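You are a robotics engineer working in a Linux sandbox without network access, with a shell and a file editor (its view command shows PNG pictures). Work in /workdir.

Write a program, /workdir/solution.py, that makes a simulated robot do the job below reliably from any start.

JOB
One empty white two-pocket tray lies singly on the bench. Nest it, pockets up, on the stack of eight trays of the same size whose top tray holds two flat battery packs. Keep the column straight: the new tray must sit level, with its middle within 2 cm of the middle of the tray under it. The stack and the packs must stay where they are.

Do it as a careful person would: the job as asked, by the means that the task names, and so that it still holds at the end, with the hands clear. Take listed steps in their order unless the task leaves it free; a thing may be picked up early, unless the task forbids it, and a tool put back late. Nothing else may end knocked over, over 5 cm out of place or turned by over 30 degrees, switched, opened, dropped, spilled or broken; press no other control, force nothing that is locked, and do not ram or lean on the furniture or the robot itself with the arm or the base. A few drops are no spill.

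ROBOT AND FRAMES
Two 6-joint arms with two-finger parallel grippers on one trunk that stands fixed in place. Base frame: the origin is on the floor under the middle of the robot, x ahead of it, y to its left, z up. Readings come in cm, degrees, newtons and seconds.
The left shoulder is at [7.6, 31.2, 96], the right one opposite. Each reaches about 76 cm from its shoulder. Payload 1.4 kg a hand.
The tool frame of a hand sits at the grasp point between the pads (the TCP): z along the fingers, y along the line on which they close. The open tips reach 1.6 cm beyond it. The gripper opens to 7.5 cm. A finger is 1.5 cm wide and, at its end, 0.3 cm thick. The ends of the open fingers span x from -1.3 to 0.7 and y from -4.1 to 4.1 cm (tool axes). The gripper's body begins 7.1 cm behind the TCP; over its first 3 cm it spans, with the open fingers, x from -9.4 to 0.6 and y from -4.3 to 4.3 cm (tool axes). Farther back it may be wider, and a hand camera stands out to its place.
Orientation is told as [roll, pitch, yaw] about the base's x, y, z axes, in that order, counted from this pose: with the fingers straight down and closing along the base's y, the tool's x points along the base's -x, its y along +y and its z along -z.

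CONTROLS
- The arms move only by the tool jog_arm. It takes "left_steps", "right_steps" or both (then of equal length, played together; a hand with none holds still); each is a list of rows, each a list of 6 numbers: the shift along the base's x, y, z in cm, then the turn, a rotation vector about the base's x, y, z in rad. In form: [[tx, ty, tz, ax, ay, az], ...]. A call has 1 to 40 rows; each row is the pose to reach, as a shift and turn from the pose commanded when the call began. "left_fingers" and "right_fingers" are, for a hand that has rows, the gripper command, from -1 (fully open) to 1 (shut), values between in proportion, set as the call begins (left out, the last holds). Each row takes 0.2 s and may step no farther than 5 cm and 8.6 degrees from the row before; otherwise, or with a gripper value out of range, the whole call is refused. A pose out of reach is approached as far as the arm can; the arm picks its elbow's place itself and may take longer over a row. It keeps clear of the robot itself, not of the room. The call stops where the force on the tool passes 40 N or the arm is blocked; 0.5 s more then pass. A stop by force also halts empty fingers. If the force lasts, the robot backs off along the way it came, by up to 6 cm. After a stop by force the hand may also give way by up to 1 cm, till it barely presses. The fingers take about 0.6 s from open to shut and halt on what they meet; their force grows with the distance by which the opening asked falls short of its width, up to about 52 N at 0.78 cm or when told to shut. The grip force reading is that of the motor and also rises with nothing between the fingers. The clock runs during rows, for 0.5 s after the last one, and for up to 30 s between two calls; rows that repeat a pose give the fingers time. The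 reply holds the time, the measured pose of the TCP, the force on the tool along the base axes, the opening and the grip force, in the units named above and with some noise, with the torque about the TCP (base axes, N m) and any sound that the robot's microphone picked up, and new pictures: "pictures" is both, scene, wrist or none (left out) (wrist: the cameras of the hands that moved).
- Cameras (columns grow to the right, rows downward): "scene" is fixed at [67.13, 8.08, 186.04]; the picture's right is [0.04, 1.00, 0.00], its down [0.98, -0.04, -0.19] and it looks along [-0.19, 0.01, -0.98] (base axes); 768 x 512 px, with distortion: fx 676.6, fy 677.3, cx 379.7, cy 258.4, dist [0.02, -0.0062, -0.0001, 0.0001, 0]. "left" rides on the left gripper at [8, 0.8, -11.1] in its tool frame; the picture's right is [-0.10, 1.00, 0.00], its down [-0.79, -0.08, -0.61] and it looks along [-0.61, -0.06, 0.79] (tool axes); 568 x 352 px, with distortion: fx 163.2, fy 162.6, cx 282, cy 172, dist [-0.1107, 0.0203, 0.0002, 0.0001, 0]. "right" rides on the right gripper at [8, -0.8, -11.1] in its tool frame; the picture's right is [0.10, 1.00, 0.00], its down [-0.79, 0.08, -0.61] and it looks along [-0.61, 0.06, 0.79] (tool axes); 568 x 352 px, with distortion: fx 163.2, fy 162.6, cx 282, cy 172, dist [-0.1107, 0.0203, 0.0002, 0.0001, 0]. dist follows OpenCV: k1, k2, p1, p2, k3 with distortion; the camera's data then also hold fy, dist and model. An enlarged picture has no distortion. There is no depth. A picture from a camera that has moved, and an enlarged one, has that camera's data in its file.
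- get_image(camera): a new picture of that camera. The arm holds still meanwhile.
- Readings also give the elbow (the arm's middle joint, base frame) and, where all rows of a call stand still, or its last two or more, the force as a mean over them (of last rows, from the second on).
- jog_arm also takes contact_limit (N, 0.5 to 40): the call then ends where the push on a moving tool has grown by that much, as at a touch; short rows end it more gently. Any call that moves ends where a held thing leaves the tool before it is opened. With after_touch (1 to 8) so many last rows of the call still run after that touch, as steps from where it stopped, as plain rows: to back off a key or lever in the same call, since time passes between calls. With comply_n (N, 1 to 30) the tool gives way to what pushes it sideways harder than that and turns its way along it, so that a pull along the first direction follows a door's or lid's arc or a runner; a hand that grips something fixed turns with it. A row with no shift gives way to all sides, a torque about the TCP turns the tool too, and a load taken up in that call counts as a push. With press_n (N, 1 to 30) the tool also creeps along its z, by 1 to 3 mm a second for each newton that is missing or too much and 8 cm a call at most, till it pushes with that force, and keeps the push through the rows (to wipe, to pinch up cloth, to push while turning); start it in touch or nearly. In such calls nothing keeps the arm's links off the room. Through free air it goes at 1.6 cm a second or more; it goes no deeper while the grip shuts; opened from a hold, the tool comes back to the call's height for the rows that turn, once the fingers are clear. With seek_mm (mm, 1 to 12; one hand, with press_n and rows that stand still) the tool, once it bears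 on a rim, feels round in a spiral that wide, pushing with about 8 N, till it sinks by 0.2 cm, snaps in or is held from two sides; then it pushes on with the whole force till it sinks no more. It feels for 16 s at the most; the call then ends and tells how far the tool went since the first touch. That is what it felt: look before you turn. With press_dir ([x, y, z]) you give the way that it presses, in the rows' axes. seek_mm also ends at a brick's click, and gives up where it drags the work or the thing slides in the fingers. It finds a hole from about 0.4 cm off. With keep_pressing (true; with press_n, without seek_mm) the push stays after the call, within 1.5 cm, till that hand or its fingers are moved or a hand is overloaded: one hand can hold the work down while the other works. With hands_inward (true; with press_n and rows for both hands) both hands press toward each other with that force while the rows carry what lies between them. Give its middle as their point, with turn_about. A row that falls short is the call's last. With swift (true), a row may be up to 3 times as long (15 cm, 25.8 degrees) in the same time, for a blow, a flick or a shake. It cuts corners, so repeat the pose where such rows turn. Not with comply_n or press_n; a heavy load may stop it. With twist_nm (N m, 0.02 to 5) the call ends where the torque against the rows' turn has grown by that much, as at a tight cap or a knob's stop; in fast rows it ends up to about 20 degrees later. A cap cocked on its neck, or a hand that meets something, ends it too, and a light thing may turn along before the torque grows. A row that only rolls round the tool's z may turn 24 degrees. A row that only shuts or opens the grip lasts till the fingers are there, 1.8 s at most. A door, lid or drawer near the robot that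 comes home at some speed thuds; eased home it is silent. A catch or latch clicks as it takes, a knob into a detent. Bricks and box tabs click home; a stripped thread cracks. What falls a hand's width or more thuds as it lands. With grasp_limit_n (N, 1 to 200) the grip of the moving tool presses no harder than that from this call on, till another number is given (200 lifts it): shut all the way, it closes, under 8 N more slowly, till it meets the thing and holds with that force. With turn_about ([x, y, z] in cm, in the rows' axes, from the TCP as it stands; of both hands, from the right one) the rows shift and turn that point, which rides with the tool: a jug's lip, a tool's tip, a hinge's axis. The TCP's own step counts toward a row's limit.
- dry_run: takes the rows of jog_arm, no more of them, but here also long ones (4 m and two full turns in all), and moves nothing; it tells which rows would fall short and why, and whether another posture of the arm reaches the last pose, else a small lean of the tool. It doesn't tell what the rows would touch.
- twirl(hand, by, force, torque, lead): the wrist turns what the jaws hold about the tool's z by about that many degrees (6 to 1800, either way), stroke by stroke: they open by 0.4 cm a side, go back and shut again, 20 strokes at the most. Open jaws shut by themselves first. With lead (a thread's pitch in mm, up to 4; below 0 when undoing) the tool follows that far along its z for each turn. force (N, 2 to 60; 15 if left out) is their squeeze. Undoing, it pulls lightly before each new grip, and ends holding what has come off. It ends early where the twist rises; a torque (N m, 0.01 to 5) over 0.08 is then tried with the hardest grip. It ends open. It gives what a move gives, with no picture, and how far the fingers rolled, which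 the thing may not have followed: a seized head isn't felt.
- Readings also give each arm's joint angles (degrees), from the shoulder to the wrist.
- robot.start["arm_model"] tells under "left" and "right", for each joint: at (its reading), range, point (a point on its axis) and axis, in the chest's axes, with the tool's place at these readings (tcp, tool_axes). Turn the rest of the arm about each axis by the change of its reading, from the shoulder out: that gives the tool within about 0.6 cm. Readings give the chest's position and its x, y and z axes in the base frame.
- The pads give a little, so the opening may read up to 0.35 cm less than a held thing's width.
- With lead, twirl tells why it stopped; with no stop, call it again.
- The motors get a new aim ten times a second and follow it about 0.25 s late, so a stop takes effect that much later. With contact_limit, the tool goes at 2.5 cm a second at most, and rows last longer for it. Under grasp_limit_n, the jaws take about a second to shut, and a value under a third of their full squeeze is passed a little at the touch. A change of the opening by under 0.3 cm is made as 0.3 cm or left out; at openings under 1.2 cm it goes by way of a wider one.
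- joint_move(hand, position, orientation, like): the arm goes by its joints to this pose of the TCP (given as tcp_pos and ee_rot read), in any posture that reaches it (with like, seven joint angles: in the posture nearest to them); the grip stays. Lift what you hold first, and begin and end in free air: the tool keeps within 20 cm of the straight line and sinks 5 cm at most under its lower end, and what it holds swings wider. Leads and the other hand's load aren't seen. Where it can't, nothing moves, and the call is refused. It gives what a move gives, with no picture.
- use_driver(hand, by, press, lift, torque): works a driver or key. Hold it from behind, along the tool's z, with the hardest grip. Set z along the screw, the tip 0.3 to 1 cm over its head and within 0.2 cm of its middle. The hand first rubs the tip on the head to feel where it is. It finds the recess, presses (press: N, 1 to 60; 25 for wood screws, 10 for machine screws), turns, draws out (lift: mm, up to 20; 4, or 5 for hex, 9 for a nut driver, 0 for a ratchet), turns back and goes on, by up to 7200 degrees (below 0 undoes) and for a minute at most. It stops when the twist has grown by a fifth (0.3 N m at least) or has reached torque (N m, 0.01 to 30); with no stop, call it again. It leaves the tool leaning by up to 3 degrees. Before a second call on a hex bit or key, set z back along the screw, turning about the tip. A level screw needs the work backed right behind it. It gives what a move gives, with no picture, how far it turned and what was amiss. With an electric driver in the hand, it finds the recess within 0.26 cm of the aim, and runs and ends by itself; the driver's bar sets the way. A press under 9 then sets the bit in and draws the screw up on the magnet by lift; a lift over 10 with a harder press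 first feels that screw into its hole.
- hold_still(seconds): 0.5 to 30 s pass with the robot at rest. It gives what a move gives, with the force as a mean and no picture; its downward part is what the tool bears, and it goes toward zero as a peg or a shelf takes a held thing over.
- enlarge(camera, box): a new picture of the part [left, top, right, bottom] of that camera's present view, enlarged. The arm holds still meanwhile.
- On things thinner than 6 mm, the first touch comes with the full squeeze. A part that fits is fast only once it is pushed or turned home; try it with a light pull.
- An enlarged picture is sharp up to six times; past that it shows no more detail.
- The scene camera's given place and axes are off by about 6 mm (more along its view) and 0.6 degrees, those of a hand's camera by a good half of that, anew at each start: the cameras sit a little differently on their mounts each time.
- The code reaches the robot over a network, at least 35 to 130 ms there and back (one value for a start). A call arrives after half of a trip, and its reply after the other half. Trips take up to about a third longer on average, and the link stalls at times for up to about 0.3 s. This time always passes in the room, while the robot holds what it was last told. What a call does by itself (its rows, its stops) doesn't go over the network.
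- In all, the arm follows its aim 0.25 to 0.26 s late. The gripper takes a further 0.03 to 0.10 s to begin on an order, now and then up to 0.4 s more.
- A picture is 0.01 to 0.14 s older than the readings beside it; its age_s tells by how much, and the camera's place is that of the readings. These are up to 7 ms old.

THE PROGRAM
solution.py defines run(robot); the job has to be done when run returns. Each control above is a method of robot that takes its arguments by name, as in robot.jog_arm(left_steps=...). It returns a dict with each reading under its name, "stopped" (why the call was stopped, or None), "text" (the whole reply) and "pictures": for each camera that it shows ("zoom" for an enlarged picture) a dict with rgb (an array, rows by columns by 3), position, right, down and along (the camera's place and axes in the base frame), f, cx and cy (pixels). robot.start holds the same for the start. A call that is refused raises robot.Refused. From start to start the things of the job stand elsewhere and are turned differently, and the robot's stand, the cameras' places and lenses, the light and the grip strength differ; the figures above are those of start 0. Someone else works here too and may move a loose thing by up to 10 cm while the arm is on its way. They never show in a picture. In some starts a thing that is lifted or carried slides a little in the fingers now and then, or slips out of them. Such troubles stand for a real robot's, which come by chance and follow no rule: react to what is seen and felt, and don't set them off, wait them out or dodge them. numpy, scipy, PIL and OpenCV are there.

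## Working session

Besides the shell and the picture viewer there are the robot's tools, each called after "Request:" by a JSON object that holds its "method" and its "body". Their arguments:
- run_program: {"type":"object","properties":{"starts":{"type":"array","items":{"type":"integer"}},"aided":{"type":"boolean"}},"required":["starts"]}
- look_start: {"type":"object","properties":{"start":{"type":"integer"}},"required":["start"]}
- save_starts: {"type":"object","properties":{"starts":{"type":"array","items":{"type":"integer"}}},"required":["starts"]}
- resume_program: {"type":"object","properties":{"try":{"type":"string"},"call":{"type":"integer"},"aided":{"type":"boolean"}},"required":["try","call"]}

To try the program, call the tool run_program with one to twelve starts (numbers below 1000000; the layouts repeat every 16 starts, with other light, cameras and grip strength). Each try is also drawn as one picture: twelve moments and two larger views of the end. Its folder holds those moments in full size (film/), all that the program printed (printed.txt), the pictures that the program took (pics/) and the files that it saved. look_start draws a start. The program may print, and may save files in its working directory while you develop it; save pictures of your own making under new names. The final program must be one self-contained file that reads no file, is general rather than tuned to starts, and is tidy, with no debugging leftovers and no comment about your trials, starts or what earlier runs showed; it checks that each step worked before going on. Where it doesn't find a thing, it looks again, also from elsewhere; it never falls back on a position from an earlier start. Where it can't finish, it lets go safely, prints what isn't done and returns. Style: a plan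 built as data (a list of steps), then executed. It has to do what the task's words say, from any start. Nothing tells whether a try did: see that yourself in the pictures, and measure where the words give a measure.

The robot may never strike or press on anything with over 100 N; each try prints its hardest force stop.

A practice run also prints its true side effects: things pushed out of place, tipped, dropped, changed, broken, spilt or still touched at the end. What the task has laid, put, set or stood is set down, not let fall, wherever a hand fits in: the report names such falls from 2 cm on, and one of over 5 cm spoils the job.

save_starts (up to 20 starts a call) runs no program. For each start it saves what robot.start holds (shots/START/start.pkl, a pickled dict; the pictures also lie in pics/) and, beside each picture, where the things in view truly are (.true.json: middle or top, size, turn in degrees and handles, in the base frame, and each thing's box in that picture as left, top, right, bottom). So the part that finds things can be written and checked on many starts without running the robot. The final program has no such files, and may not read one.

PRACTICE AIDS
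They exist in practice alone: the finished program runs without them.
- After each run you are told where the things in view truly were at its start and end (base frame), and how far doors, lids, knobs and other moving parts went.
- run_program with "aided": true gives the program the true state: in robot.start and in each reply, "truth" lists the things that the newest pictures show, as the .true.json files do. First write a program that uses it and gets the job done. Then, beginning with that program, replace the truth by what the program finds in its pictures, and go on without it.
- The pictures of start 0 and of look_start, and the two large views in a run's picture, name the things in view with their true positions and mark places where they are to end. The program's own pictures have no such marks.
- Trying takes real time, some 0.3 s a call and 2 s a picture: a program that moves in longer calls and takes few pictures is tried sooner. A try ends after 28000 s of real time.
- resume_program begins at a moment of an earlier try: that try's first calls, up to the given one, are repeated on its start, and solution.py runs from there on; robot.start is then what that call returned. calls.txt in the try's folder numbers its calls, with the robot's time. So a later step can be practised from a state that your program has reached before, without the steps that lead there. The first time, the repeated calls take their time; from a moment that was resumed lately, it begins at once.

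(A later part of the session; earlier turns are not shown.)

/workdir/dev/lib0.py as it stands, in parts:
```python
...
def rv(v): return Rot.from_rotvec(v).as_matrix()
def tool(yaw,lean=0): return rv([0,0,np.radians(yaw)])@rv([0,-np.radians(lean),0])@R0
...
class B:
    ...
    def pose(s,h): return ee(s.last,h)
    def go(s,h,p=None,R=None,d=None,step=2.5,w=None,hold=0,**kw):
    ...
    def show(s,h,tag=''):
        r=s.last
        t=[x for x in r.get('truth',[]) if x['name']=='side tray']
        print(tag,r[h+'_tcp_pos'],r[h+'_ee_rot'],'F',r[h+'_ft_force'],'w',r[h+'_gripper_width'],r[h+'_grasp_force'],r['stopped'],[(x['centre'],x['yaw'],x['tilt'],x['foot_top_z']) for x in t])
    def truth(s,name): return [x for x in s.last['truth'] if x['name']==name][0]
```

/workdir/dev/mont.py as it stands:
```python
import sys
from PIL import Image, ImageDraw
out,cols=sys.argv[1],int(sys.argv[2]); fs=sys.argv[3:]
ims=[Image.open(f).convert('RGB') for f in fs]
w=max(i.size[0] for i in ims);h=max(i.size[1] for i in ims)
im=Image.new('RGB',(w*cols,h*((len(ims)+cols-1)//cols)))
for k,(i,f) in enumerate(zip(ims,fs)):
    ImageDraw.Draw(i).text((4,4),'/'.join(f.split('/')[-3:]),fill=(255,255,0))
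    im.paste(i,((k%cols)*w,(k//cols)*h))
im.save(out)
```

View /workdir/pics/z.png

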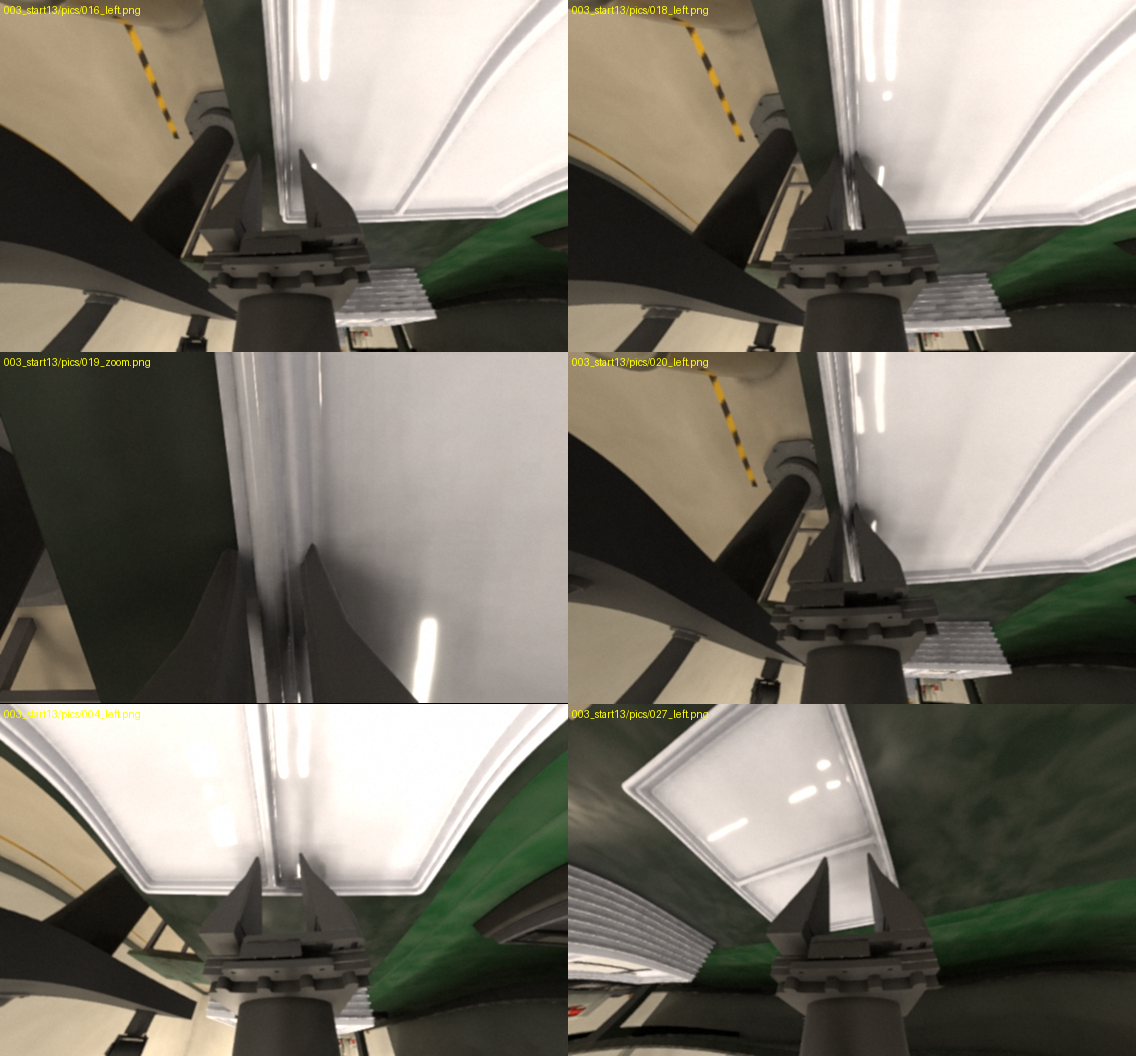

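```bash
cd /workdir/dev; cat > e2.py <<'EOF'
def rz(a): return rv([0,0,np.radians(a)])
def run(robot):
    b=B(robot)
    def tray():
        t=b.truth('side tray'); return np.array(t['centre']), t['yaw']+90
    def settle(h,p,R,n=2,**k):
        for i in range(n): b.go(h,p,R,**(k if i==n-1 else {}))
    st=b.truth('left tray'); sc=np.array(st['centre']); sy=st['yaw']+90
    h='left'
    c,a=tray(); g=c+rz(a)@[-16.35,0,1.3]
    b.go(h,g+[0,0,8],tool(-90+a),w=3.5,pictures='scene')
    c,a=tray(); g=c+rz(a)@[-16.35,0,1.3]; R=tool(-90+a)
    b.go(h,g+[0,0,3],R); settle(h,g,R); b.go(h,w=0,hold=5,grasp_limit_n=30,pictures='scene'); b.show(h,'shut')
    settle(h,g+[0,0,4],R,pictures='scene'); b.show(h,'lifted')
    g=np.array([sc[0]-3-16.35,sc[1]+30,78.1]); R=tool(-90)
    b.go(h,g+[0,0,4],R,pictures='scene'); b.show(h,'carried')
    settle(h,g,R,pictures='scene'); b.show(h,'down')
    b.go(h,w=3.5,hold=3); b.go(h,d=[0,0,10]); b.go(h,[25,45,98],tool(0),pictures='scene'); b.show(h,'free')
    h='right'
    c,a=tray(); g=c+rz(a)@[-16.35,0,1.2]; R=tool(90+a,30)
    b.go(h,[g[0]-5,g[1]-8,97],R,w=3.5); b.go(h,g+[0,0,5],R); b.go(h,g+[0,0,3],R,pictures='both'); settle(h,g,R); b.go(h,w=0,hold=5,grasp_limit_n=30,pictures='both'); b.show(h,'shut')
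    settle(h,g+[0,0,4],R,pictures='both'); b.show(h,'lifted')
    settle(h,g+[0,0,15],R,pictures='scene'); b.show(h,'high')
    g=sc+rz(sy)@[-16.35,0,1.2+1.3]; R=tool(90+sy,30)
    settle(h,g+[0,0,4],R,pictures='both'); b.show(h,'over')
    robot.enlarge(camera='scene',box=[60,190,480,470])
    for off in ([0,0],[.3,0],[.6,0],[-.3,0],[-.6,0],[0,.3],[0,.6],[0,1.0]):
        for i in range(2):
            c,a=tray(); b.go(h,d=np.r_[sc[:2]+off-c[:2],0],pictures='scene')
        b.show(h,f'aimed {off}')
        p,_=b.pose(h)
        settle(h,[p[0],p[1],g[2]+.2],R,pictures='scene'); b.show(h,'  down')
        b.go(h,w=3,hold=5,pictures='scene'); b.show(h,'  open')
        c,a=tray(); g2=c+rz(sy)@[-16.35,0,1.2]
        settle(h,g2,R); b.go(h,w=0,hold=5); settle(h,g2+[0,0,2],R,pictures='scene')
EOF
sed -i "s/print(tag,r\[h+'_tcp_pos'\],r\[h+'_ee_rot'\],'F',r\[h+'_ft_force'\],'w',r\[h+'_gripper_width'\],r\[h+'_grasp_force'\],r\['stopped'\],\[(x\['centre'\],x\['yaw'\],x\['tilt'\],x\['foot_top_z'\]) for x in t\])/print(tag,r[h+'_tcp_pos'],r[h+'_ee_rot'],'F',r[h+'_ft_force'],'w',r[h+'_gripper_width'],(r['stopped'] or '')[:30],*[(x['centre'],x['yaw'],x['tilt'],x['foot_top_z']) for x in t])/" lib0.py
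cat lib0.py e2.py > ../solution.py
```

```text
(no output)
```

Request:
{"method": "run_program", "body": {"starts": [0], "aided": true}}

```text
start 0: the program ran to its end; ended at 134 s after 106 calls; force stops 1, the hardest at 66 N; side effects: side tray is still touched; picture: runs/004_start0/film.png
truly, at the start (base frame, cm): side tray middle [60.7, 27.2, 76.8], turned -90.0 degrees; left tray middle [55.4, -18.7, 85.9], turned -92.0 degrees; plain battery pack middle [44.6, -17.1, 85.7], turned -92.0 degrees; laid tape strip middle [48.4, -22.5, 86.0], turned -92.0 degrees; lead of pack b one zero two middle [50.7, -24.8, 85.6], turned to -0.8 degrees (shut 0.0, open 90.0); battery tray middle [55.4, -18.7, 84.6], turned -92.0 degrees; battery tray middle [55.3, -18.7, 83.3], turned -92.0 degrees; battery tray middle [55.4, -18.7, 82.0], turned -92.0 degrees; battery tray middle [55.3, -18.7, 80.7], turned -92.0 degrees; battery tray middle [55.2, -18.7, 79.4], turned -91.0 degrees; battery tray middle [55.2, -18.7, 78.1], turned -92.0 degrees; battery tray middle [55.2, -18.7, 76.8], turned -92.0 degrees; plain battery pack middle [61.0, -19.3, 85.7], turned -92.0 degrees; laid tape strip middle [64.8, -24.6, 86.0], turned -92.0 degrees
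truly, at the end (base frame, cm): side tray middle [55.1, -17.9, 89.2], turned -93.0 degrees; left tray middle [55.9, -18.7, 85.9], turned -92.0 degrees; plain battery pack middle [45.2, -17.0, 85.7], turned -92.0 degrees; laid tape strip middle [48.9, -22.4, 86.0], turned -92.0 degrees; battery tray middle [55.9, -18.7, 84.6], turned -92.0 degrees; battery tray middle [55.7, -18.7, 83.3], turned -92.0 degrees; battery tray middle [55.7, -18.7, 82.0], turned -92.0 degrees; battery tray middle [55.6, -18.7, 80.7], turned -92.0 degrees; battery tray middle [55.5, -18.7, 79.4], turned -92.0 degrees; battery tray middle [55.4, -18.7, 78.1], turned -92.0 degrees; battery tray middle [55.4, -18.7, 76.8], turned -92.0 degrees; plain battery pack middle [61.5, -19.3, 85.7], turned -92.0 degrees; laid tape strip middle [65.2, -24.7, 86.0], turned -92.0 degrees; large tray middle [57.9, -48.1, 79.5], turned -88.0 degrees; large battery tray middle [57.8, -48.0, 78.1], turned -87.0 degrees; large battery tray middle [57.7, -48.0, 76.8], turned -87.0 degrees
truly, parts that move: lead of pack b one zero two turns from 0 (shut) to 90 (open) degrees: -0.8 at the start, -0.8 to -0.8 on the way, -0.8 at the end; lead of pack b one zero one turns from 0 (shut) to 90 (open) degrees: -0.8 at the start, -0.8 to -0.8 on the way, -0.8 at the end
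2.5] w 1.12  ([55.8, -18.7, 87.7], -93.0, 1, [86.4, 89.1])
  open [39.53, -17.89, 88.74] [-0.4, -30.1, 88.0] F [-2.3, -0.5, 1.7] w 3.02  ([56.6, -18.6, 87.6], -93.0, 1, [86.4, 88.9])
aimed [0.6, 0] [40.55, -17.99, 91.26] [-1.6, -30.4, 88.8] F [1.8, 0.5, -1.1] w 0.0 stopped in row 1 (right hand): ([56.2, -18.7, 87.6], -93.0, 0, [86.8, 88.5])
  down [40.63, -17.8, 89.9] [-0.8, -31.0, 88.1] F [-5.3, -1.2, 12.0] w 0.0  ([56.2, -18.7, 87.7], -93.0, 1, [86.3, 89.0])
  open [40.81, -17.77, 90.16] [-1.3, -31.4, 88.2] F [2.5, 0.4, 1.4] w 2.99  ([55.8, -18.6, 87.7], -93.0, 1, [86.4, 88.9])
aimed [-0.3, 0] [39.24, -17.84, 89.9] [-1.8, -30.0, 89.5] F [5.3, 1.1, 11.6] w 0.0  ([55.4, -18.6, 87.4], -93.0, 1, [86.3, 88.5])
  down [39.22, -17.86, 89.52] [0.0, -30.3, 87.8] F [-2.1, -2.0, 23.2] w 0.0  ([55.3, -18.6, 87.4], -93.0, 1, [86.3, 88.5])
  open [38.09, -17.76, 89.49] [3.5, -30.6, 85.8] F [-2.8, -1.1, 23.1] w 2.95  ([55.5, -18.6, 87.4], -93.0, 1, [86.3, 88.5])
aimed [-0.6, 0] [39.38, -17.91, 89.77] [-5.5, -30.9, 92.0] F [2.4, 0.3, 17.4] w 0.0  ([55.8, -18.6, 87.4], -93.0, 1, [86.3, 88.5])
  down [39.29, -17.98, 89.16] [0.2, -30.0, 88.1] F [-2.4, 0.0, 26.2] w 0.0  ([55.7, -18.5, 87.4], -93.0, 1, [86.3, 88.5])
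  open [38.36, -17.94, 89.21] [3.0, -30.4, 86.2] F [-2.5, 0.4, 28.6] w 2.95  ([55.8, -18.5, 87.4], -93.0, 1, [86.3, 88.5])
aimed [0, 0.3] [39.47, -17.78, 89.64] [-2.9, -28.8, 90.4] F [3.1, -0.6, 18.3] w 0.04  ([56.0, -18.6, 87.4], -93.0, 1, [86.3, 88.5])
  down [39.58, -17.97, 89.16] [-0.1, -29.9, 88.0] F [-0.1, -0.1, 26.1] w 0.04  ([56.0, -18.6, 87.4], -93.0, 1, [86.3, 88.5])
  open [39.18, -17.96, 88.7] [1.5, -30.1, 87.3] F [-3.8, -1.6, 2.2] w 2.74 stopped in row 1 (right hand): ([55.9, -18.4, 87.4], -93.0, 1, [86.4, 88.5])
aimed [0, 0.6] [39.34, -17.41, 90.12] [1.4, -29.1, 87.0] F [2.4, 0.3, -1.6] w 1.12  ([55.5, -18.1, 88.6], -93.0, 1, [87.4, 89.7])
  down [39.53, -17.47, 88.95] [-0.8, -30.0, 88.2] F [4.7, 1.5, 2.3] w 1.12  ([55.7, -17.9, 88.0], -93.0, 1, [86.8, 89.2])
  open [39.63, -17.4, 88.96] [-1.3, -30.1, 88.9] F [1.2, 0.0, 0.5] w 3.02  ([56.0, -18.0, 87.5], -93.0, 1, [86.4, 88.5])
aimed [0, 1.0] [39.07, -16.66, 90.71] [1.2, -29.7, 86.8] F [0.9, -0.2, -2.4] w 1.12  ([55.2, -17.6, 89.1], -93.0, 1, [88.0, 90.3])
  down [39.18, -16.63, 88.97] [-0.9, -30.0, 88.6] F [1.9, -0.2, -0.3] w 1.12  ([55.4, -17.4, 88.0], -93.0, 1, [86.8, 89.3])
  open [39.44, -16.53, 88.99] [-1.6, -30.2, 89.0] F [1.0, -0.3, 0.6] w 3.02  ([55.6, -17.5, 87.6], -93.0, 0, [86.8, 88.5])
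```

```bash
cd /workdir; cat runs/004_start0/printed.txt | cut -c1-200
```

```text
shut [44.54, 27.15, 78.15] [0.2, 0.1, -90.1] F [-2.2, 0.8, 2.9] w 1.15  ([60.9, 27.2, 76.9], -90.0, 0, [76.0, 77.7])
lifted [44.54, 27.17, 82.15] [0.1, -0.4, -89.8] F [3.6, 0.4, -3.6] w 1.12  ([60.8, 27.1, 80.9], -90.0, 1, [79.7, 82.1])
carried [36.23, 11.36, 82.5] [0.2, -0.5, -89.9] F [-1.9, 1.6, -1.7] w 1.12  ([52.5, 11.6, 81.0], -90.0, 0, [80.1, 82.0])
down [36.22, 11.14, 78.28] [0.4, -0.1, -90.0] F [1.4, 0.4, 2.4] w 1.12  ([52.6, 11.5, 76.9], -90.0, 0, [76.0, 77.7])
free [25.06, 44.9, 98.59] [1.2, -0.3, -0.5] F [-2.2, -2.5, -2.7] w 3.53  ([52.6, 11.5, 76.8], -90.0, 0, [76.0, 77.7])
shut [36.49, 11.88, 78.49] [-0.7, -30.8, 90.4] F [-0.1, -1.2, 4.4] w 1.15  ([53.1, 11.5, 77.1], -90.0, 1, [76.0, 78.2])
lifted [35.93, 11.14, 81.84] [1.3, -28.9, 89.2] F [1.7, 1.0, -4.4] w 1.12  ([52.3, 10.5, 80.1], -91.0, 1, [79.1, 81.2])
high [36.39, 11.6, 93.34] [-0.1, -30.2, 89.9] F [8.5, 9.7, 2.3] w 1.12  ([52.7, 11.1, 91.9], -91.0, 2, [90.3, 93.6])
over [38.8, -18.07, 92.71] [0.1, -30.4, 87.9] F [1.7, 2.2, 0.4] w 1.12  ([54.9, -18.6, 91.6], -93.0, 3, [89.9, 93.2])
aimed [0, 0] [39.39, -18.22, 92.69] [-0.2, -30.4, 88.0] F [-4.5, 1.3, -2.0] w 1.12  ([55.5, -18.8, 91.6], -93.0, 3, [89.9, 93.4])
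  down [39.64, -18.16, 88.81] [-0.5, -30.4, 88.2] F [0.4, -0.5, 1.6] w 1.12  ([55.8, -18.8, 87.8], -93.0, 2, [86.4, 89.3])
  open [39.78, -18.16, 88.79] [-1.0, -30.5, 88.7] F [0.4, 0.9, 1.2] w 3.02  ([56.0, -18.7, 87.7], -93.0, 1, [86.5, 88.8])
aimed [0.3, 0] [39.49, -17.94, 91.04] [0.3, -29.8, 87.6] F [-1.4, -0.5, -2.8] w 1.12  ([55.7, -18.7, 89.8], -93.0, 1, [88.7, 90.9])
  down [39.56, -17.95, 88.74] [-0.3, -30.1, 87.8] F [-3.9, 0.4, 2.5] w 1.12  ([55.8, -18.7, 87.7], -93.0, 1, [86.4, 89.1])
  open [39.53, -17.89, 88.74] [-0.4, -30.1, 88.0] F [-2.3, -0.5, 1.7] w 3.02  ([56.6, -18.6, 87.6], -93.0, 1, [86.4, 88.9])
aimed [0.6, 0] [40.55, -17.99, 91.26] [-1.6, -30.4, 88.8] F [1.8, 0.5, -1.1] w 0.0 stopped in row 1 (right hand): ([56.2, -18.7, 87.6], -93.0, 0, [86.8, 88.5])
  down [40.63, -17.8, 89.9] [-0.8, -31.0, 88.1] F [-5.3, -1.2, 12.0] w 0.0  ([56.2, -18.7, 87.7], -93.0, 1, [86.3, 89.0])
  open [40.81, -17.77, 90.16] [-1.3, -31.4, 88.2] F [2.5, 0.4, 1.4] w 2.99  ([55.8, -18.6, 87.7], -93.0, 1, [86.4, 88.9])
aimed [-0.3, 0] [39.24, -17.84, 89.9] [-1.8, -30.0, 89.5] F [5.3, 1.1, 11.6] w 0.0  ([55.4, -18.6, 87.4], -93.0, 1, [86.3, 88.5])
  down [39.22, -17.86, 89.52] [0.0, -30.3, 87.8] F [-2.1, -2.0, 23.2] w 0.0  ([55.3, -18.6, 87.4], -93.0, 1, [86.3, 88.5])
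  open [38.09, -17.76, 89.49] [3.5, -30.6, 85.8] F [-2.8, -1.1, 23.1] w 2.95  ([55.5, -18.6, 87.4], -93.0, 1, [86.3, 88.5])
aimed [-0.6, 0] [39.38, -17.91, 89.77] [-5.5, -30.9, 92.0] F [2.4, 0.3, 17.4] w 0.0  ([55.8, -18.6, 87.4], -93.0, 1, [86.3, 88.5])
  down [39.29, -17.98, 89.16] [0.2, -30.0, 88.1] F [-2.4, 0.0, 26.2] w 0.0  ([55.7, -18.5, 87.4], -93.0, 1, [86.3, 88.5])
  open [38.36, -17.94, 89.21] [3.0, -30.4, 86.2] F [-2.5, 0.4, 28.6] w 2.95  ([55.8, -18.5, 87.4], -93.0, 1, [86.3, 88.5])
aimed [0, 0.3] [39.47, -17.78, 89.64] [-2.9, -28.8, 90.4] F [3.1, -0.6, 18.3] w 0.04  ([56.0, -18.6, 87.4], -93.0, 1, [86.3, 88.5])
  down [39.58, -17.97, 89.16] [-0.1, -29.9, 88.0] F [-0.1, -0.1, 26.1] w 0.04  ([56.0, -18.6, 87.4], -93.0, 1, [86.3, 88.5])
  open [39.18, -17.96, 88.7] [1.5, -30.1, 87.3] F [-3.8, -1.6, 2.2] w 2.74 stopped in row 1 (right hand): ([55.9, -18.4, 87.4], -93.0, 1, [86.4, 88.5])
aimed [0, 0.6] [39.34, -17.41, 90.12] [1.4, -29.1, 87.0] F [2.4, 0.3, -1.6] w 1.12  ([55.5, -18.1, 88.6], -93.0, 1, [87.4, 89.7])
  down [39.53, -17.47, 88.95] [-0.8, -30.0, 88.2] F [4.7, 1.5, 2.3] w 1.12  ([55.7, -17.9, 88.0], -93.0, 1, [86.8, 89.2])
  open [39.63, -17.4, 88.96] [-1.3, -30.1, 88.9] F [1.2, 0.0, 0.5] w 3.02  ([56.0, -18.0, 87.5], -93.0, 1, [86.4, 88.5])
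aimed [0, 1.0] [39.07, -16.66, 90.71] [1.2, -29.7, 86.8] F [0.9, -0.2, -2.4] w 1.12  ([55.2, -17.6, 89.1], -93.0, 1, [88.0, 90.3])
  down [39.18, -16.63, 88.97] [-0.9, -30.0, 88.6] F [1.9, -0.2, -0.3] w 1.12  ([55.4, -17.4, 88.0], -93.0, 1, [86.8, 89.3])
  open [39.44, -16.53, 88.99] [-1.6, -30.2, 89.0] F [1.0, -0.3, 0.6] w 3.02  ([55.6, -17.5, 87.6], -93.0, 0, [86.8, 88.5])
```

```bash
cd /workdir; ls runs/004_start0/pics | grep png | tr '\n' ' '; P=runs/004_start0/pics; python3 dev/mont.py pics/z.png 2 $(ls $P/*zoom.png) $(ls $P/*right.png | tail -3)
```

```text
000_left.png 000_right.png 000_scene.png 001_scene.png 005_scene.png 007_scene.png 008_scene.png 010_scene.png 013_scene.png 017_right.png 017_scene.png 020_right.png 020_scene.png 022_right.png 022_scene.png 024_scene.png 026_right.png 026_scene.png 027_zoom.png 028_scene.png 029_scene.png 031_scene.png 032_scene.png 038_scene.png 039_scene.png 040_scene.png 042_scene.png 043_scene.png 049_scene.png 050_scene.png 051_scene.png 053_scene.png 054_scene.png 060_scene.png 061_scene.png 062_scene.png 064_scene.png 065_scene.png 071_scene.png 072_scene.png 073_scene.png 075_scene.png 076_scene.png 082_scene.png 083_scene.png 084_scene.png 086_scene.png 087_scene.png 092_scene.png 093_scene.png 094_scene.png 096_scene.png 097_scene.png 102_scene.png 103_scene.png 104_scene.png 106_scene.png 107_scene.png 112_scene.png 
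```

View /workdir/pics/z.png

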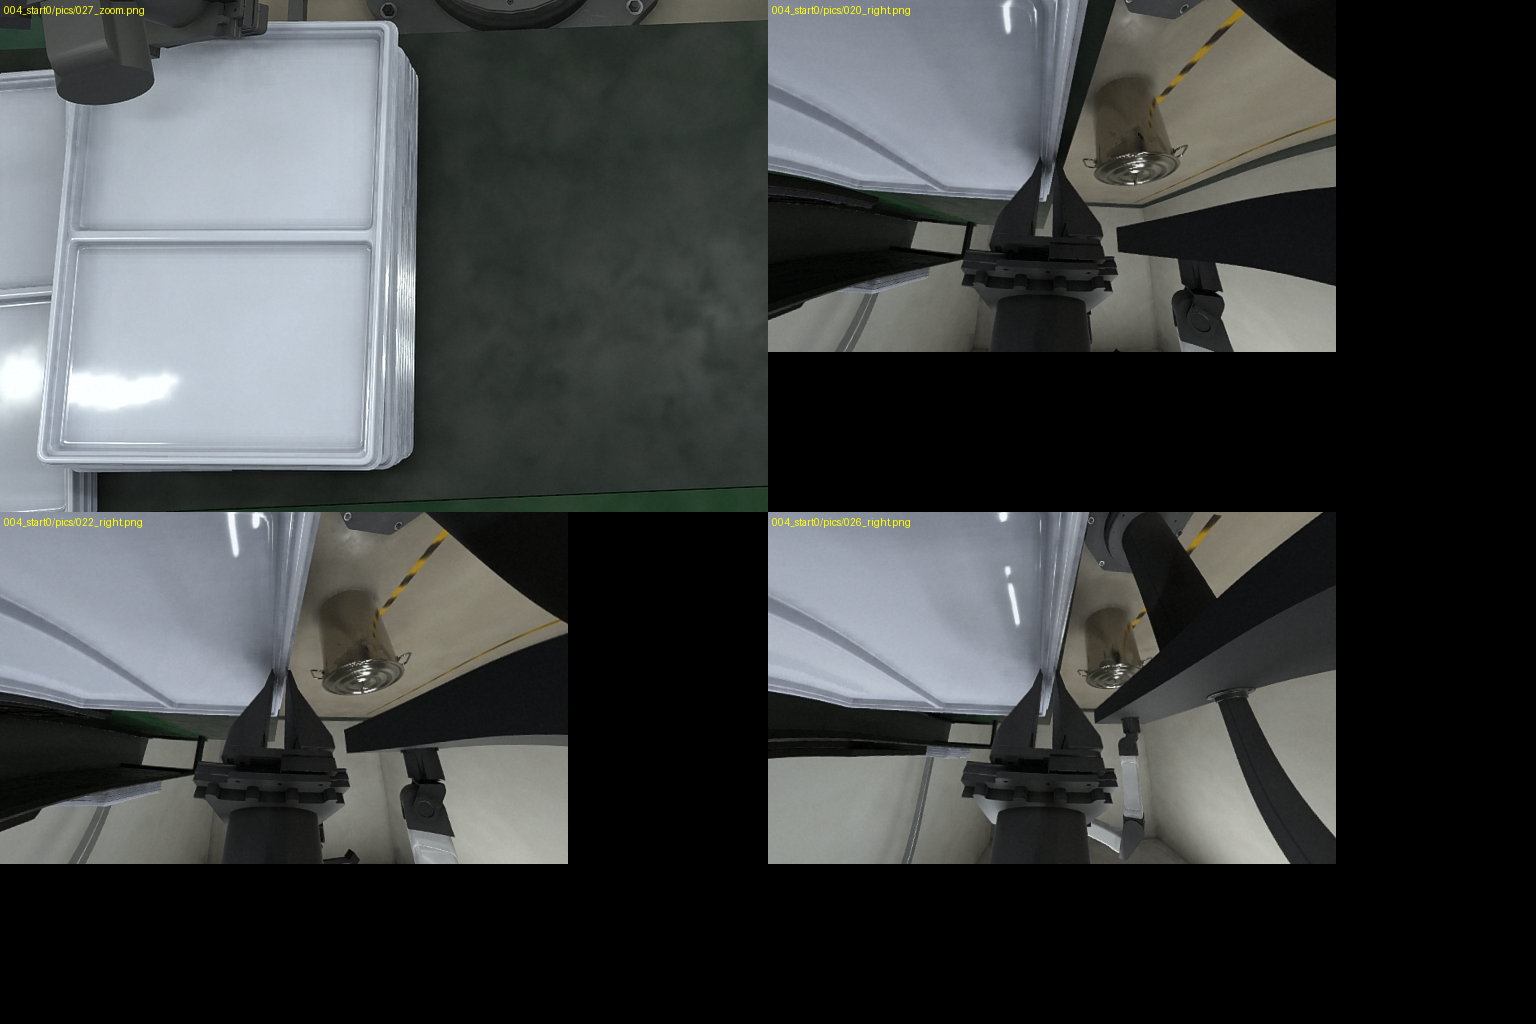

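```bash
cd /workdir/dev; cat > e3.py <<'EOF'
def proj(p,X):
    d=np.array(X,float)-p['position']; x=d@p['right']/(d@p['along']); y=d@p['down']/(d@p['along'])
    k=p['dist']; r=x*x+y*y; s=1+k[0]*r+k[1]*r*r
    return p['cx']+p['f']*x*s, p['cy']+p['fy']*y*s
def run(robot):
    b=B(robot); h='left'
    def zoom(X,w=95):
        u,v=proj(b.last['pictures'][h],X); hh=w*352/568
        robot.enlarge(camera=h,box=[int(u-w/2),int(v-hh/2),int(u+w/2),int(v+hh/2)])
    b.go('right',[20,-42,103],tool(0))
    b.go(h,[33,10,95],tool(-90,40)); b.go(h,[31,1,82],tool(-90,40),pictures='wrist')
    zoom([38.8,-5.4,85]); zoom([38.8,-5.4,78.5])
    b.go(h,[33,14,90],tool(-90,40)); b.go(h,[45,20,84],tool(-90,0),pictures='wrist')
    zoom([44.5,27,77]); zoom([44.5,15,77])
    b.go(h,[55,18,82],tool(-90,0),pictures='wrist')
    zoom([60.7,26,77]); zoom([60.7,15.5,77])
EOF
cat lib0.py e3.py > ../solution.py
```

```text
(no output)
```

Request:
{"method": "run_program", "body": {"starts": [0], "aided": true}}

```text
start 0: the program ran to its end; ended at 16 s after 12 calls; force stops 0; side effects: none; picture: runs/005_start0/film.png
truly, at the start (base frame, cm): side tray middle [60.7, 27.2, 76.8], turned -90.0 degrees; left tray middle [55.4, -18.7, 85.9], turned -92.0 degrees; plain battery pack middle [44.6, -17.1, 85.7], turned -92.0 degrees; laid tape strip middle [48.4, -22.5, 86.0], turned -92.0 degrees; lead of pack b one zero two middle [50.7, -24.8, 85.6], turned to -0.8 degrees (shut 0.0, open 90.0); battery tray middle [55.4, -18.7, 84.6], turned -92.0 degrees; battery tray middle [55.3, -18.7, 83.3], turned -92.0 degrees; battery tray middle [55.4, -18.7, 82.0], turned -92.0 degrees; battery tray middle [55.3, -18.7, 80.7], turned -92.0 degrees; battery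 tray middle [55.2, -18.7, 79.4], turned -91.0 degrees; battery tray middle [55.2, -18.7, 78.1], turned -92.0 degrees; battery tray middle [55.2, -18.7, 76.8], turned -92.0 degrees; plain battery pack middle [61.0, -19.3, 85.7], turned -92.0 degrees; laid tape strip middle [64.8, -24.6, 86.0], turned -92.0 degrees
truly, at the end (base frame, cm): side tray middle [60.7, 27.2, 76.8], turned -90.0 degrees; left tray middle [55.4, -18.7, 85.9], turned -92.0 degrees; battery tray middle [55.4, -18.7, 82.0], turned -92.0 degrees; battery tray middle [55.3, -18.7, 83.3], turned -92.0 degrees; battery tray middle [55.3, -18.7, 80.7], turned -92.0 degrees; battery tray middle [55.4, -18.7, 84.6], turned -92.0 degrees; battery tray middle [55.2, -18.7, 79.4], turned -91.0 degrees; plain battery pack middle [44.6, -17.1, 85.7], turned -92.0 degrees; battery tray middle [55.2, -18.7, 78.1], turned -92.0 degrees; battery tray middle [55.2, -18.7, 76.8], turned -92.0 degrees; plain battery pack middle [61.0, -19.3, 85.7], turned -92.0 degrees; laid tape strip middle [48.4, -22.5, 86.0], turned -92.0 degrees; lead of pack b one zero two middle [50.7, -24.8, 85.6], turned to -0.8 degrees (shut 0.0, open 90.0); carrier pad middle [97.0, 27.0, 77.1], turned -88.0 degrees; laid tape strip middle [64.8, -24.6, 86.0], turned -92.0 degrees; laptop base middle [97.0, 27.0, 78.8], turned -88.0 degrees
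truly, parts that move: lead of pack b one zero two turns from 0 (shut) to 90 (open) degrees: -0.8 at the start, -0.8 to -0.8 on the way, -0.8 at the end
```

```bash
cd /workdir; P=$(ls -d runs/*|tail -1)/pics; python3 dev/mont.py pics/z.png 3 $(ls $P/*.png | grep -v 000_)
```

```text
(no output)
```

View /workdir/pics/z.png

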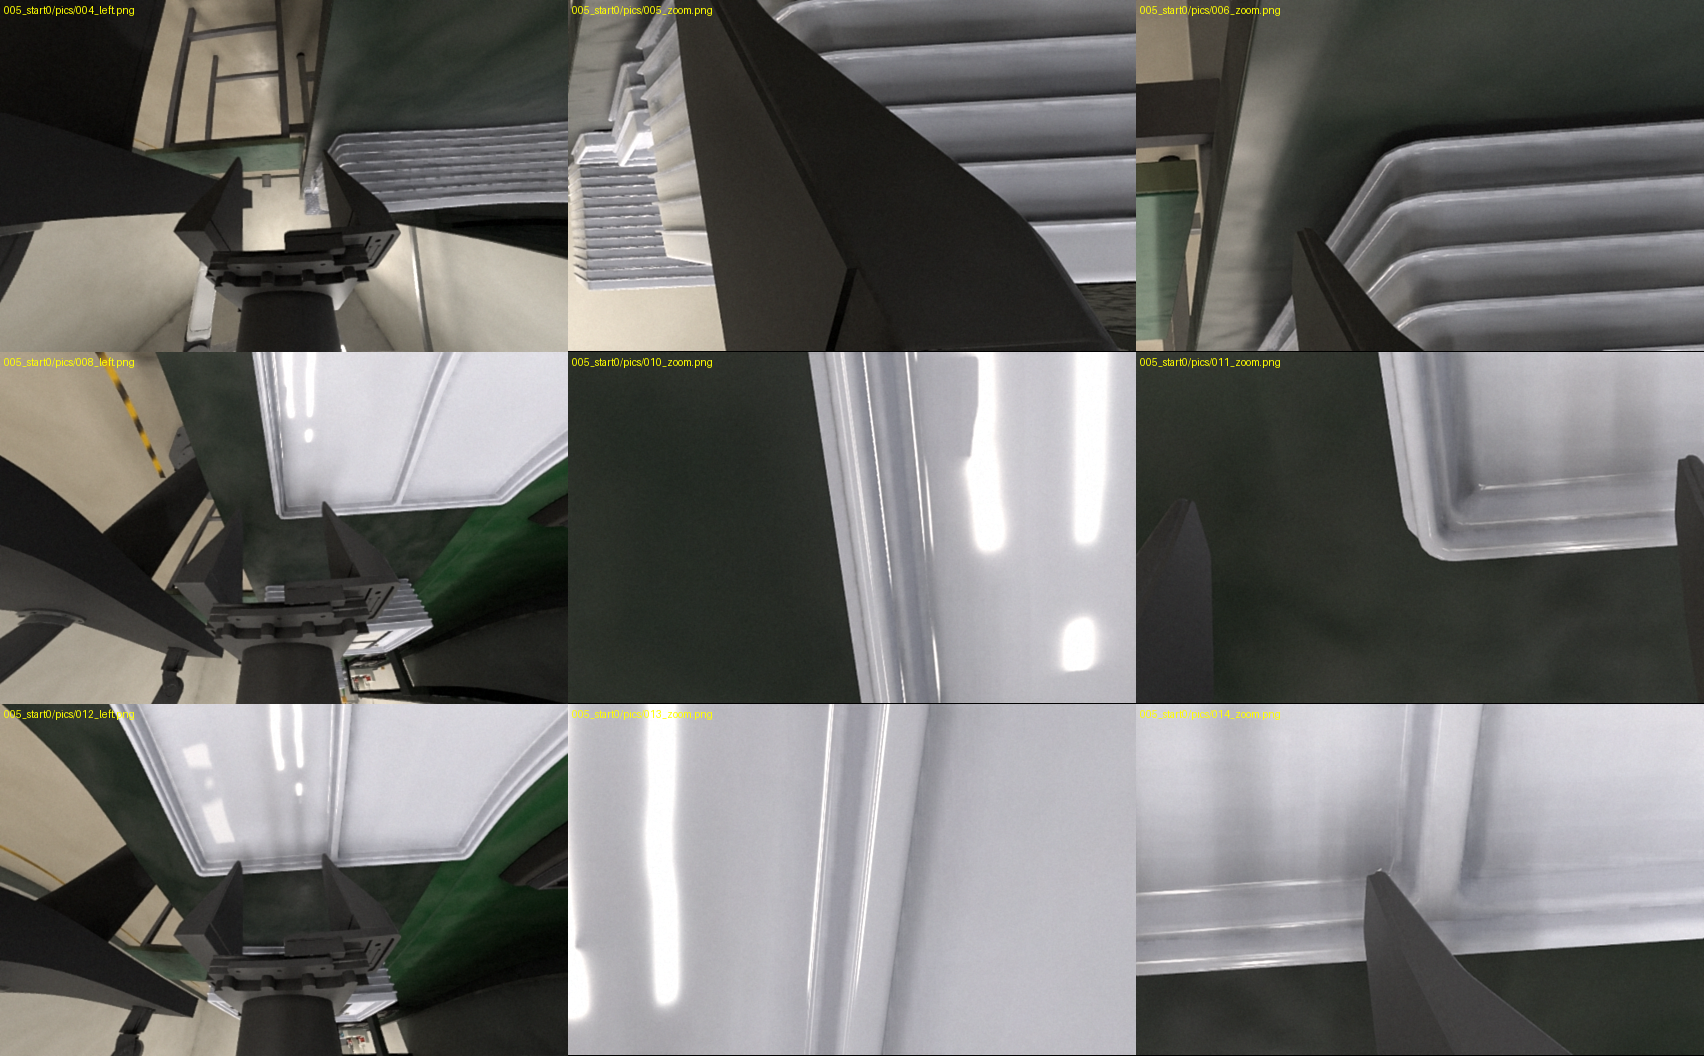

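Request:
{"method": "save_starts", "body": {"starts": [16,17,18,19,20,21,22,23,24,25,26,27,28,29,30,31,32,33,34,35]}}

```text
shots/16: start.pkl, pics/000_scene.true.json, pics/000_right.true.json, pics/000_left.true.json
shots/17: start.pkl, pics/000_scene.true.json, pics/000_right.true.json, pics/000_left.true.json
shots/18: start.pkl, pics/000_scene.true.json, pics/000_right.true.json, pics/000_left.true.json
shots/19: start.pkl, pics/000_scene.true.json, pics/000_right.true.json, pics/000_left.true.json
shots/20: start.pkl, pics/000_scene.true.json, pics/000_right.true.json, pics/000_left.true.json
shots/21: start.pkl, pics/000_scene.true.json, pics/000_right.true.json, pics/000_left.true.json
shots/22: start.pkl, pics/000_scene.true.json, pics/000_right.true.json, pics/000_left.true.json
shots/23: start.pkl, pics/000_scene.true.json, pics/000_right.true.json, pics/000_left.true.json
shots/24: start.pkl, pics/000_scene.true.json, pics/000_right.true.json, pics/000_left.true.json
shots/25: start.pkl, pics/000_scene.true.json, pics/000_right.true.json, pics/000_left.true.json
shots/26: start.pkl, pics/000_scene.true.json, pics/000_right.true.json, pics/000_left.true.json
shots/27: start.pkl, pics/000_scene.true.json, pics/000_right.true.json, pics/000_left.true.json
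shots/28: start.pkl, pics/000_scene.true.json, pics/000_right.true.json, pics/000_left.true.json
shots/29: start.pkl, pics/000_scene.true.json, pics/000_right.true.json, pics/000_left.true.json
shots/30: start.pkl, pics/000_scene.true.json, pics/000_right.true.json, pics/000_left.true.json
shots/31: start.pkl, pics/000_scene.true.json, pics/000_right.true.json, pics/000_left.true.json
shots/32: start.pkl, pics/000_scene.true.json, pics/000_right.true.json, pics/000_left.true.json
shots/33: start.pkl, pics/000_scene.true.json, pics/000_right.true.json, pics/000_left.true.json
shots/34: start.pkl, pics/000_scene.true.json, pics/000_right.true.json, pics/000_left.true.json
shots/35: start.pkl, pics/000_scene.true.json, pics/000_right.true.json, pics/000_left.true.json
```

Request:
{"method": "save_starts", "body": {"starts": [36,37,38,39,40,41,42,43,44,45,46,47,48,49,50,51,52,53,54,55]}}

```text
shots/36: start.pkl, pics/000_scene.true.json, pics/000_right.true.json, pics/000_left.true.json
shots/37: start.pkl, pics/000_scene.true.json, pics/000_right.true.json, pics/000_left.true.json
shots/38: start.pkl, pics/000_scene.true.json, pics/000_right.true.json, pics/000_left.true.json
shots/39: start.pkl, pics/000_scene.true.json, pics/000_right.true.json, pics/000_left.true.json
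shots/40: start.pkl, pics/000_scene.true.json, pics/000_right.true.json, pics/000_left.true.json
shots/41: start.pkl, pics/000_scene.true.json, pics/000_right.true.json, pics/000_left.true.json
shots/42: start.pkl, pics/000_scene.true.json, pics/000_right.true.json, pics/000_left.true.json
shots/43: start.pkl, pics/000_scene.true.json, pics/000_right.true.json, pics/000_left.true.json
shots/44: start.pkl, pics/000_scene.true.json, pics/000_right.true.json, pics/000_left.true.json
shots/45: start.pkl, pics/000_scene.true.json, pics/000_right.true.json, pics/000_left.true.json
shots/46: start.pkl, pics/000_scene.true.json, pics/000_right.true.json, pics/000_left.true.json
shots/47: start.pkl, pics/000_scene.true.json, pics/000_right.true.json, pics/000_left.true.json
shots/48: start.pkl, pics/000_scene.true.json, pics/000_right.true.json, pics/000_left.true.json
shots/49: start.pkl, pics/000_scene.true.json, pics/000_right.true.json, pics/000_left.true.json
shots/50: start.pkl, pics/000_scene.true.json, pics/000_right.true.json, pics/000_left.true.json
shots/51: start.pkl, pics/000_scene.true.json, pics/000_right.true.json, pics/000_left.true.json
shots/52: start.pkl, pics/000_scene.true.json, pics/000_right.true.json, pics/000_left.true.json
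shots/53: start.pkl, pics/000_scene.true.json, pics/000_right.true.json, pics/000_left.true.json
shots/54: start.pkl, pics/000_scene.true.json, pics/000_right.true.json, pics/000_left.true.json
shots/55: start.pkl, pics/000_scene.true.json, pics/000_right.true.json, pics/000_left.true.json
```

```bash
cd /workdir; python3 -c "
import pickle, json, numpy as np
from PIL import Image
for i in range(16,56):
    s=pickle.load(open(f'shots/{i}/start.pkl','rb'))
    T={}
    for c in ['scene','left','right']:
        for t in json.load(open(f'shots/{i}/pics/000_{c}.true.json'))['things']:
            T.setdefault(t['name'],t)
    p=s['pictures']['scene']
    print(i,*[ (T[n]['centre'],T[n]['yaw']) for n in ['side tray','left tray']], p['position'].round(),p['f'],p['rgb'].shape[1])
im=Image.new('RGB',(5*384,4*256))
for i in range(20): im.paste(Image.open(f'shots/{i+16}/pics/000_scene.png').resize((384,256)),((i%5)*384,(i//5)*256))
im.save('pics/z.png')
"
```

```text
16 ([60.7, 27.2, 76.8], -90.0) ([55.4, -18.7, 85.9], -92.0) [ 81.  -1. 181.] 684.1 768
17 ([66.0, 25.6, 76.8], -90.0) ([60.4, -18.7, 85.9], -92.0) [ 57.  -2. 187.] 423.1 768
18 ([52.0, 21.0, 76.8], -90.0) ([50.4, -23.7, 85.9], -92.0) [ 86. -23. 211.] 684.1 768
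19 ([48.4, 18.3, 76.8], -90.0) ([55.4, -18.7, 85.9], -92.0) [ 80. -12. 215.] 684.1 768
20 ([48.4, 33.9, 76.8], -90.0) ([55.4, -18.7, 85.9], -92.0) [ 71.  -2. 183.] 613.2 768
21 ([44.7, 19.7, 76.8], -90.0) ([50.4, -18.7, 85.9], -92.0) [ 31.  21. 184.] 555.2 768
22 ([58.2, 24.6, 76.8], -90.0) ([50.4, -18.7, 85.9], -92.0) [ 71.  -3. 183.] 623.4 768
23 ([55.1, 18.2, 76.8], -90.0) ([55.4, -18.7, 85.9], -92.0) [ 60.  -2. 184.] 503.2 768
24 ([63.4, 19.3, 76.8], -90.0) ([60.4, -18.7, 85.9], -92.0) [ 75. -19. 181.] 572.2 768
25 ([53.5, 15.6, 76.8], -90.0) ([60.4, -23.7, 85.9], -92.0) [ 84.  14. 182.] 684.1 768
26 ([50.6, 17.8, 76.8], -90.0) ([55.4, -18.7, 85.9], -92.0) [ 19.  20. 180.] 600.5 768
27 ([57.9, 20.5, 76.8], -90.0) ([65.4, -18.7, 85.9], -92.0) [ 55.  36. 184.] 631.5 768
28 ([46.0, 29.3, 76.8], -90.0) ([50.4, -18.7, 85.9], -92.0) [ 61.  -1. 184.] 579.7 768
29 ([57.2, 24.8, 76.8], -90.0) ([55.4, -18.7, 85.9], -92.0) [ 56.   4. 186.] 529.3 768
30 ([50.3, 22.1, 76.8], -90.0) ([55.4, -18.7, 85.9], -92.0) [ 56.   3. 185.] 659.0 768
31 ([68.5, 27.7, 76.8], -90.0) ([60.4, -18.7, 85.9], -92.0) [ 75.  35. 183.] 568.8 768
32 ([60.7, 27.2, 76.8], -90.0) ([55.4, -18.7, 85.9], -92.0) [ 76.   1. 183.] 606.3 768
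33 ([66.0, 25.6, 76.8], -90.0) ([60.4, -18.7, 85.9], -92.0) [ 34.  -1. 185.] 600.5 768
34 ([52.0, 21.0, 76.8], -90.0) ([50.4, -23.7, 85.9], -92.0) [ 87. -22. 211.] 684.1 768
35 ([48.4, 18.3, 76.8], -90.0) ([55.4, -18.7, 85.9], -92.0) [ 60.  -5. 184.] 466.3 768
36 ([48.4, 33.9, 76.8], -90.0) ([55.4, -18.7, 85.9], -92.0) [ 59.  20. 185.] 570.9 768
37 ([44.7, 19.7, 76.8], -90.0) ([50.4, -18.7, 85.9], -92.0) [ 41.  58. 211.] 684.1 768
38 ([58.2, 24.6, 76.8], -90.0) ([50.4, -18.7, 85.9], -92.0) [ 54.  -2. 186.] 408.2 768
39 ([55.1, 18.2, 76.8], -90.0) ([55.4, -18.7, 85.9], -92.0) [ 21.  17. 180.] 549.3 768
40 ([63.4, 19.3, 76.8], -90.0) ([60.4, -18.7, 85.9], -92.0) [ 53. -10. 185.] 467.4 768
41 ([53.5, 15.6, 76.8], -90.0) ([60.4, -23.7, 85.9], -92.0) [ 63.  31. 183.] 684.1 768
42 ([50.6, 17.8, 76.8], -90.0) ([55.4, -18.7, 85.9], -92.0) [ 20.  30. 178.] 570.8 768
43 ([57.9, 20.5, 76.8], -90.0) ([65.4, -18.7, 85.9], -92.0) [ 50.   0. 188.] 618.5 768
44 ([46.0, 29.3, 76.8], -90.0) ([50.4, -18.7, 85.9], -92.0) [ 65.  20. 183.] 634.7 768
45 ([57.2, 24.8, 76.8], -90.0) ([55.4, -18.7, 85.9], -92.0) [ 68.   5. 184.] 649.9 768
46 ([50.3, 22.1, 76.8], -90.0) ([55.4, -18.7, 85.9], -92.0) [ 67.   2. 183.] 597.6 768
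47 ([68.5, 27.7, 76.8], -90.0) ([60.4, -18.7, 85.9], -92.0) [ 63.   5. 189.] 545.5 768
48 ([60.7, 27.2, 76.8], -90.0) ([55.4, -18.7, 85.9], -92.0) [ 55.  35. 183.] 550.8 768
49 ([66.0, 25.6, 76.8], -90.0) ([60.4, -18.7, 85.9], -92.0) [ 81.  -4. 184.] 684.1 768
50 ([52.0, 21.0, 76.8], -90.0) ([50.4, -23.7, 85.9], -92.0) [ 38. -17. 218.] 684.1 768
51 ([48.4, 18.3, 76.8], -90.0) ([55.4, -18.7, 85.9], -92.0) [ 61.  15. 185.] 684.1 768
52 ([48.4, 33.9, 76.8], -90.0) ([55.4, -18.7, 85.9], -92.0) [ 59.  39. 181.] 536.4 768
53 ([44.7, 19.7, 76.8], -90.0) ([50.4, -18.7, 85.9], -92.0) [ 24.  29. 181.] 558.1 768
54 ([58.2, 24.6, 76.8], -90.0) ([50.4, -18.7, 85.9], -92.0) [ 45.   2. 185.] 536.9 768
55 ([55.1, 18.2, 76.8], -90.0) ([55.4, -18.7, 85.9], -92.0) [ 64.  22. 183.] 684.1 768
```

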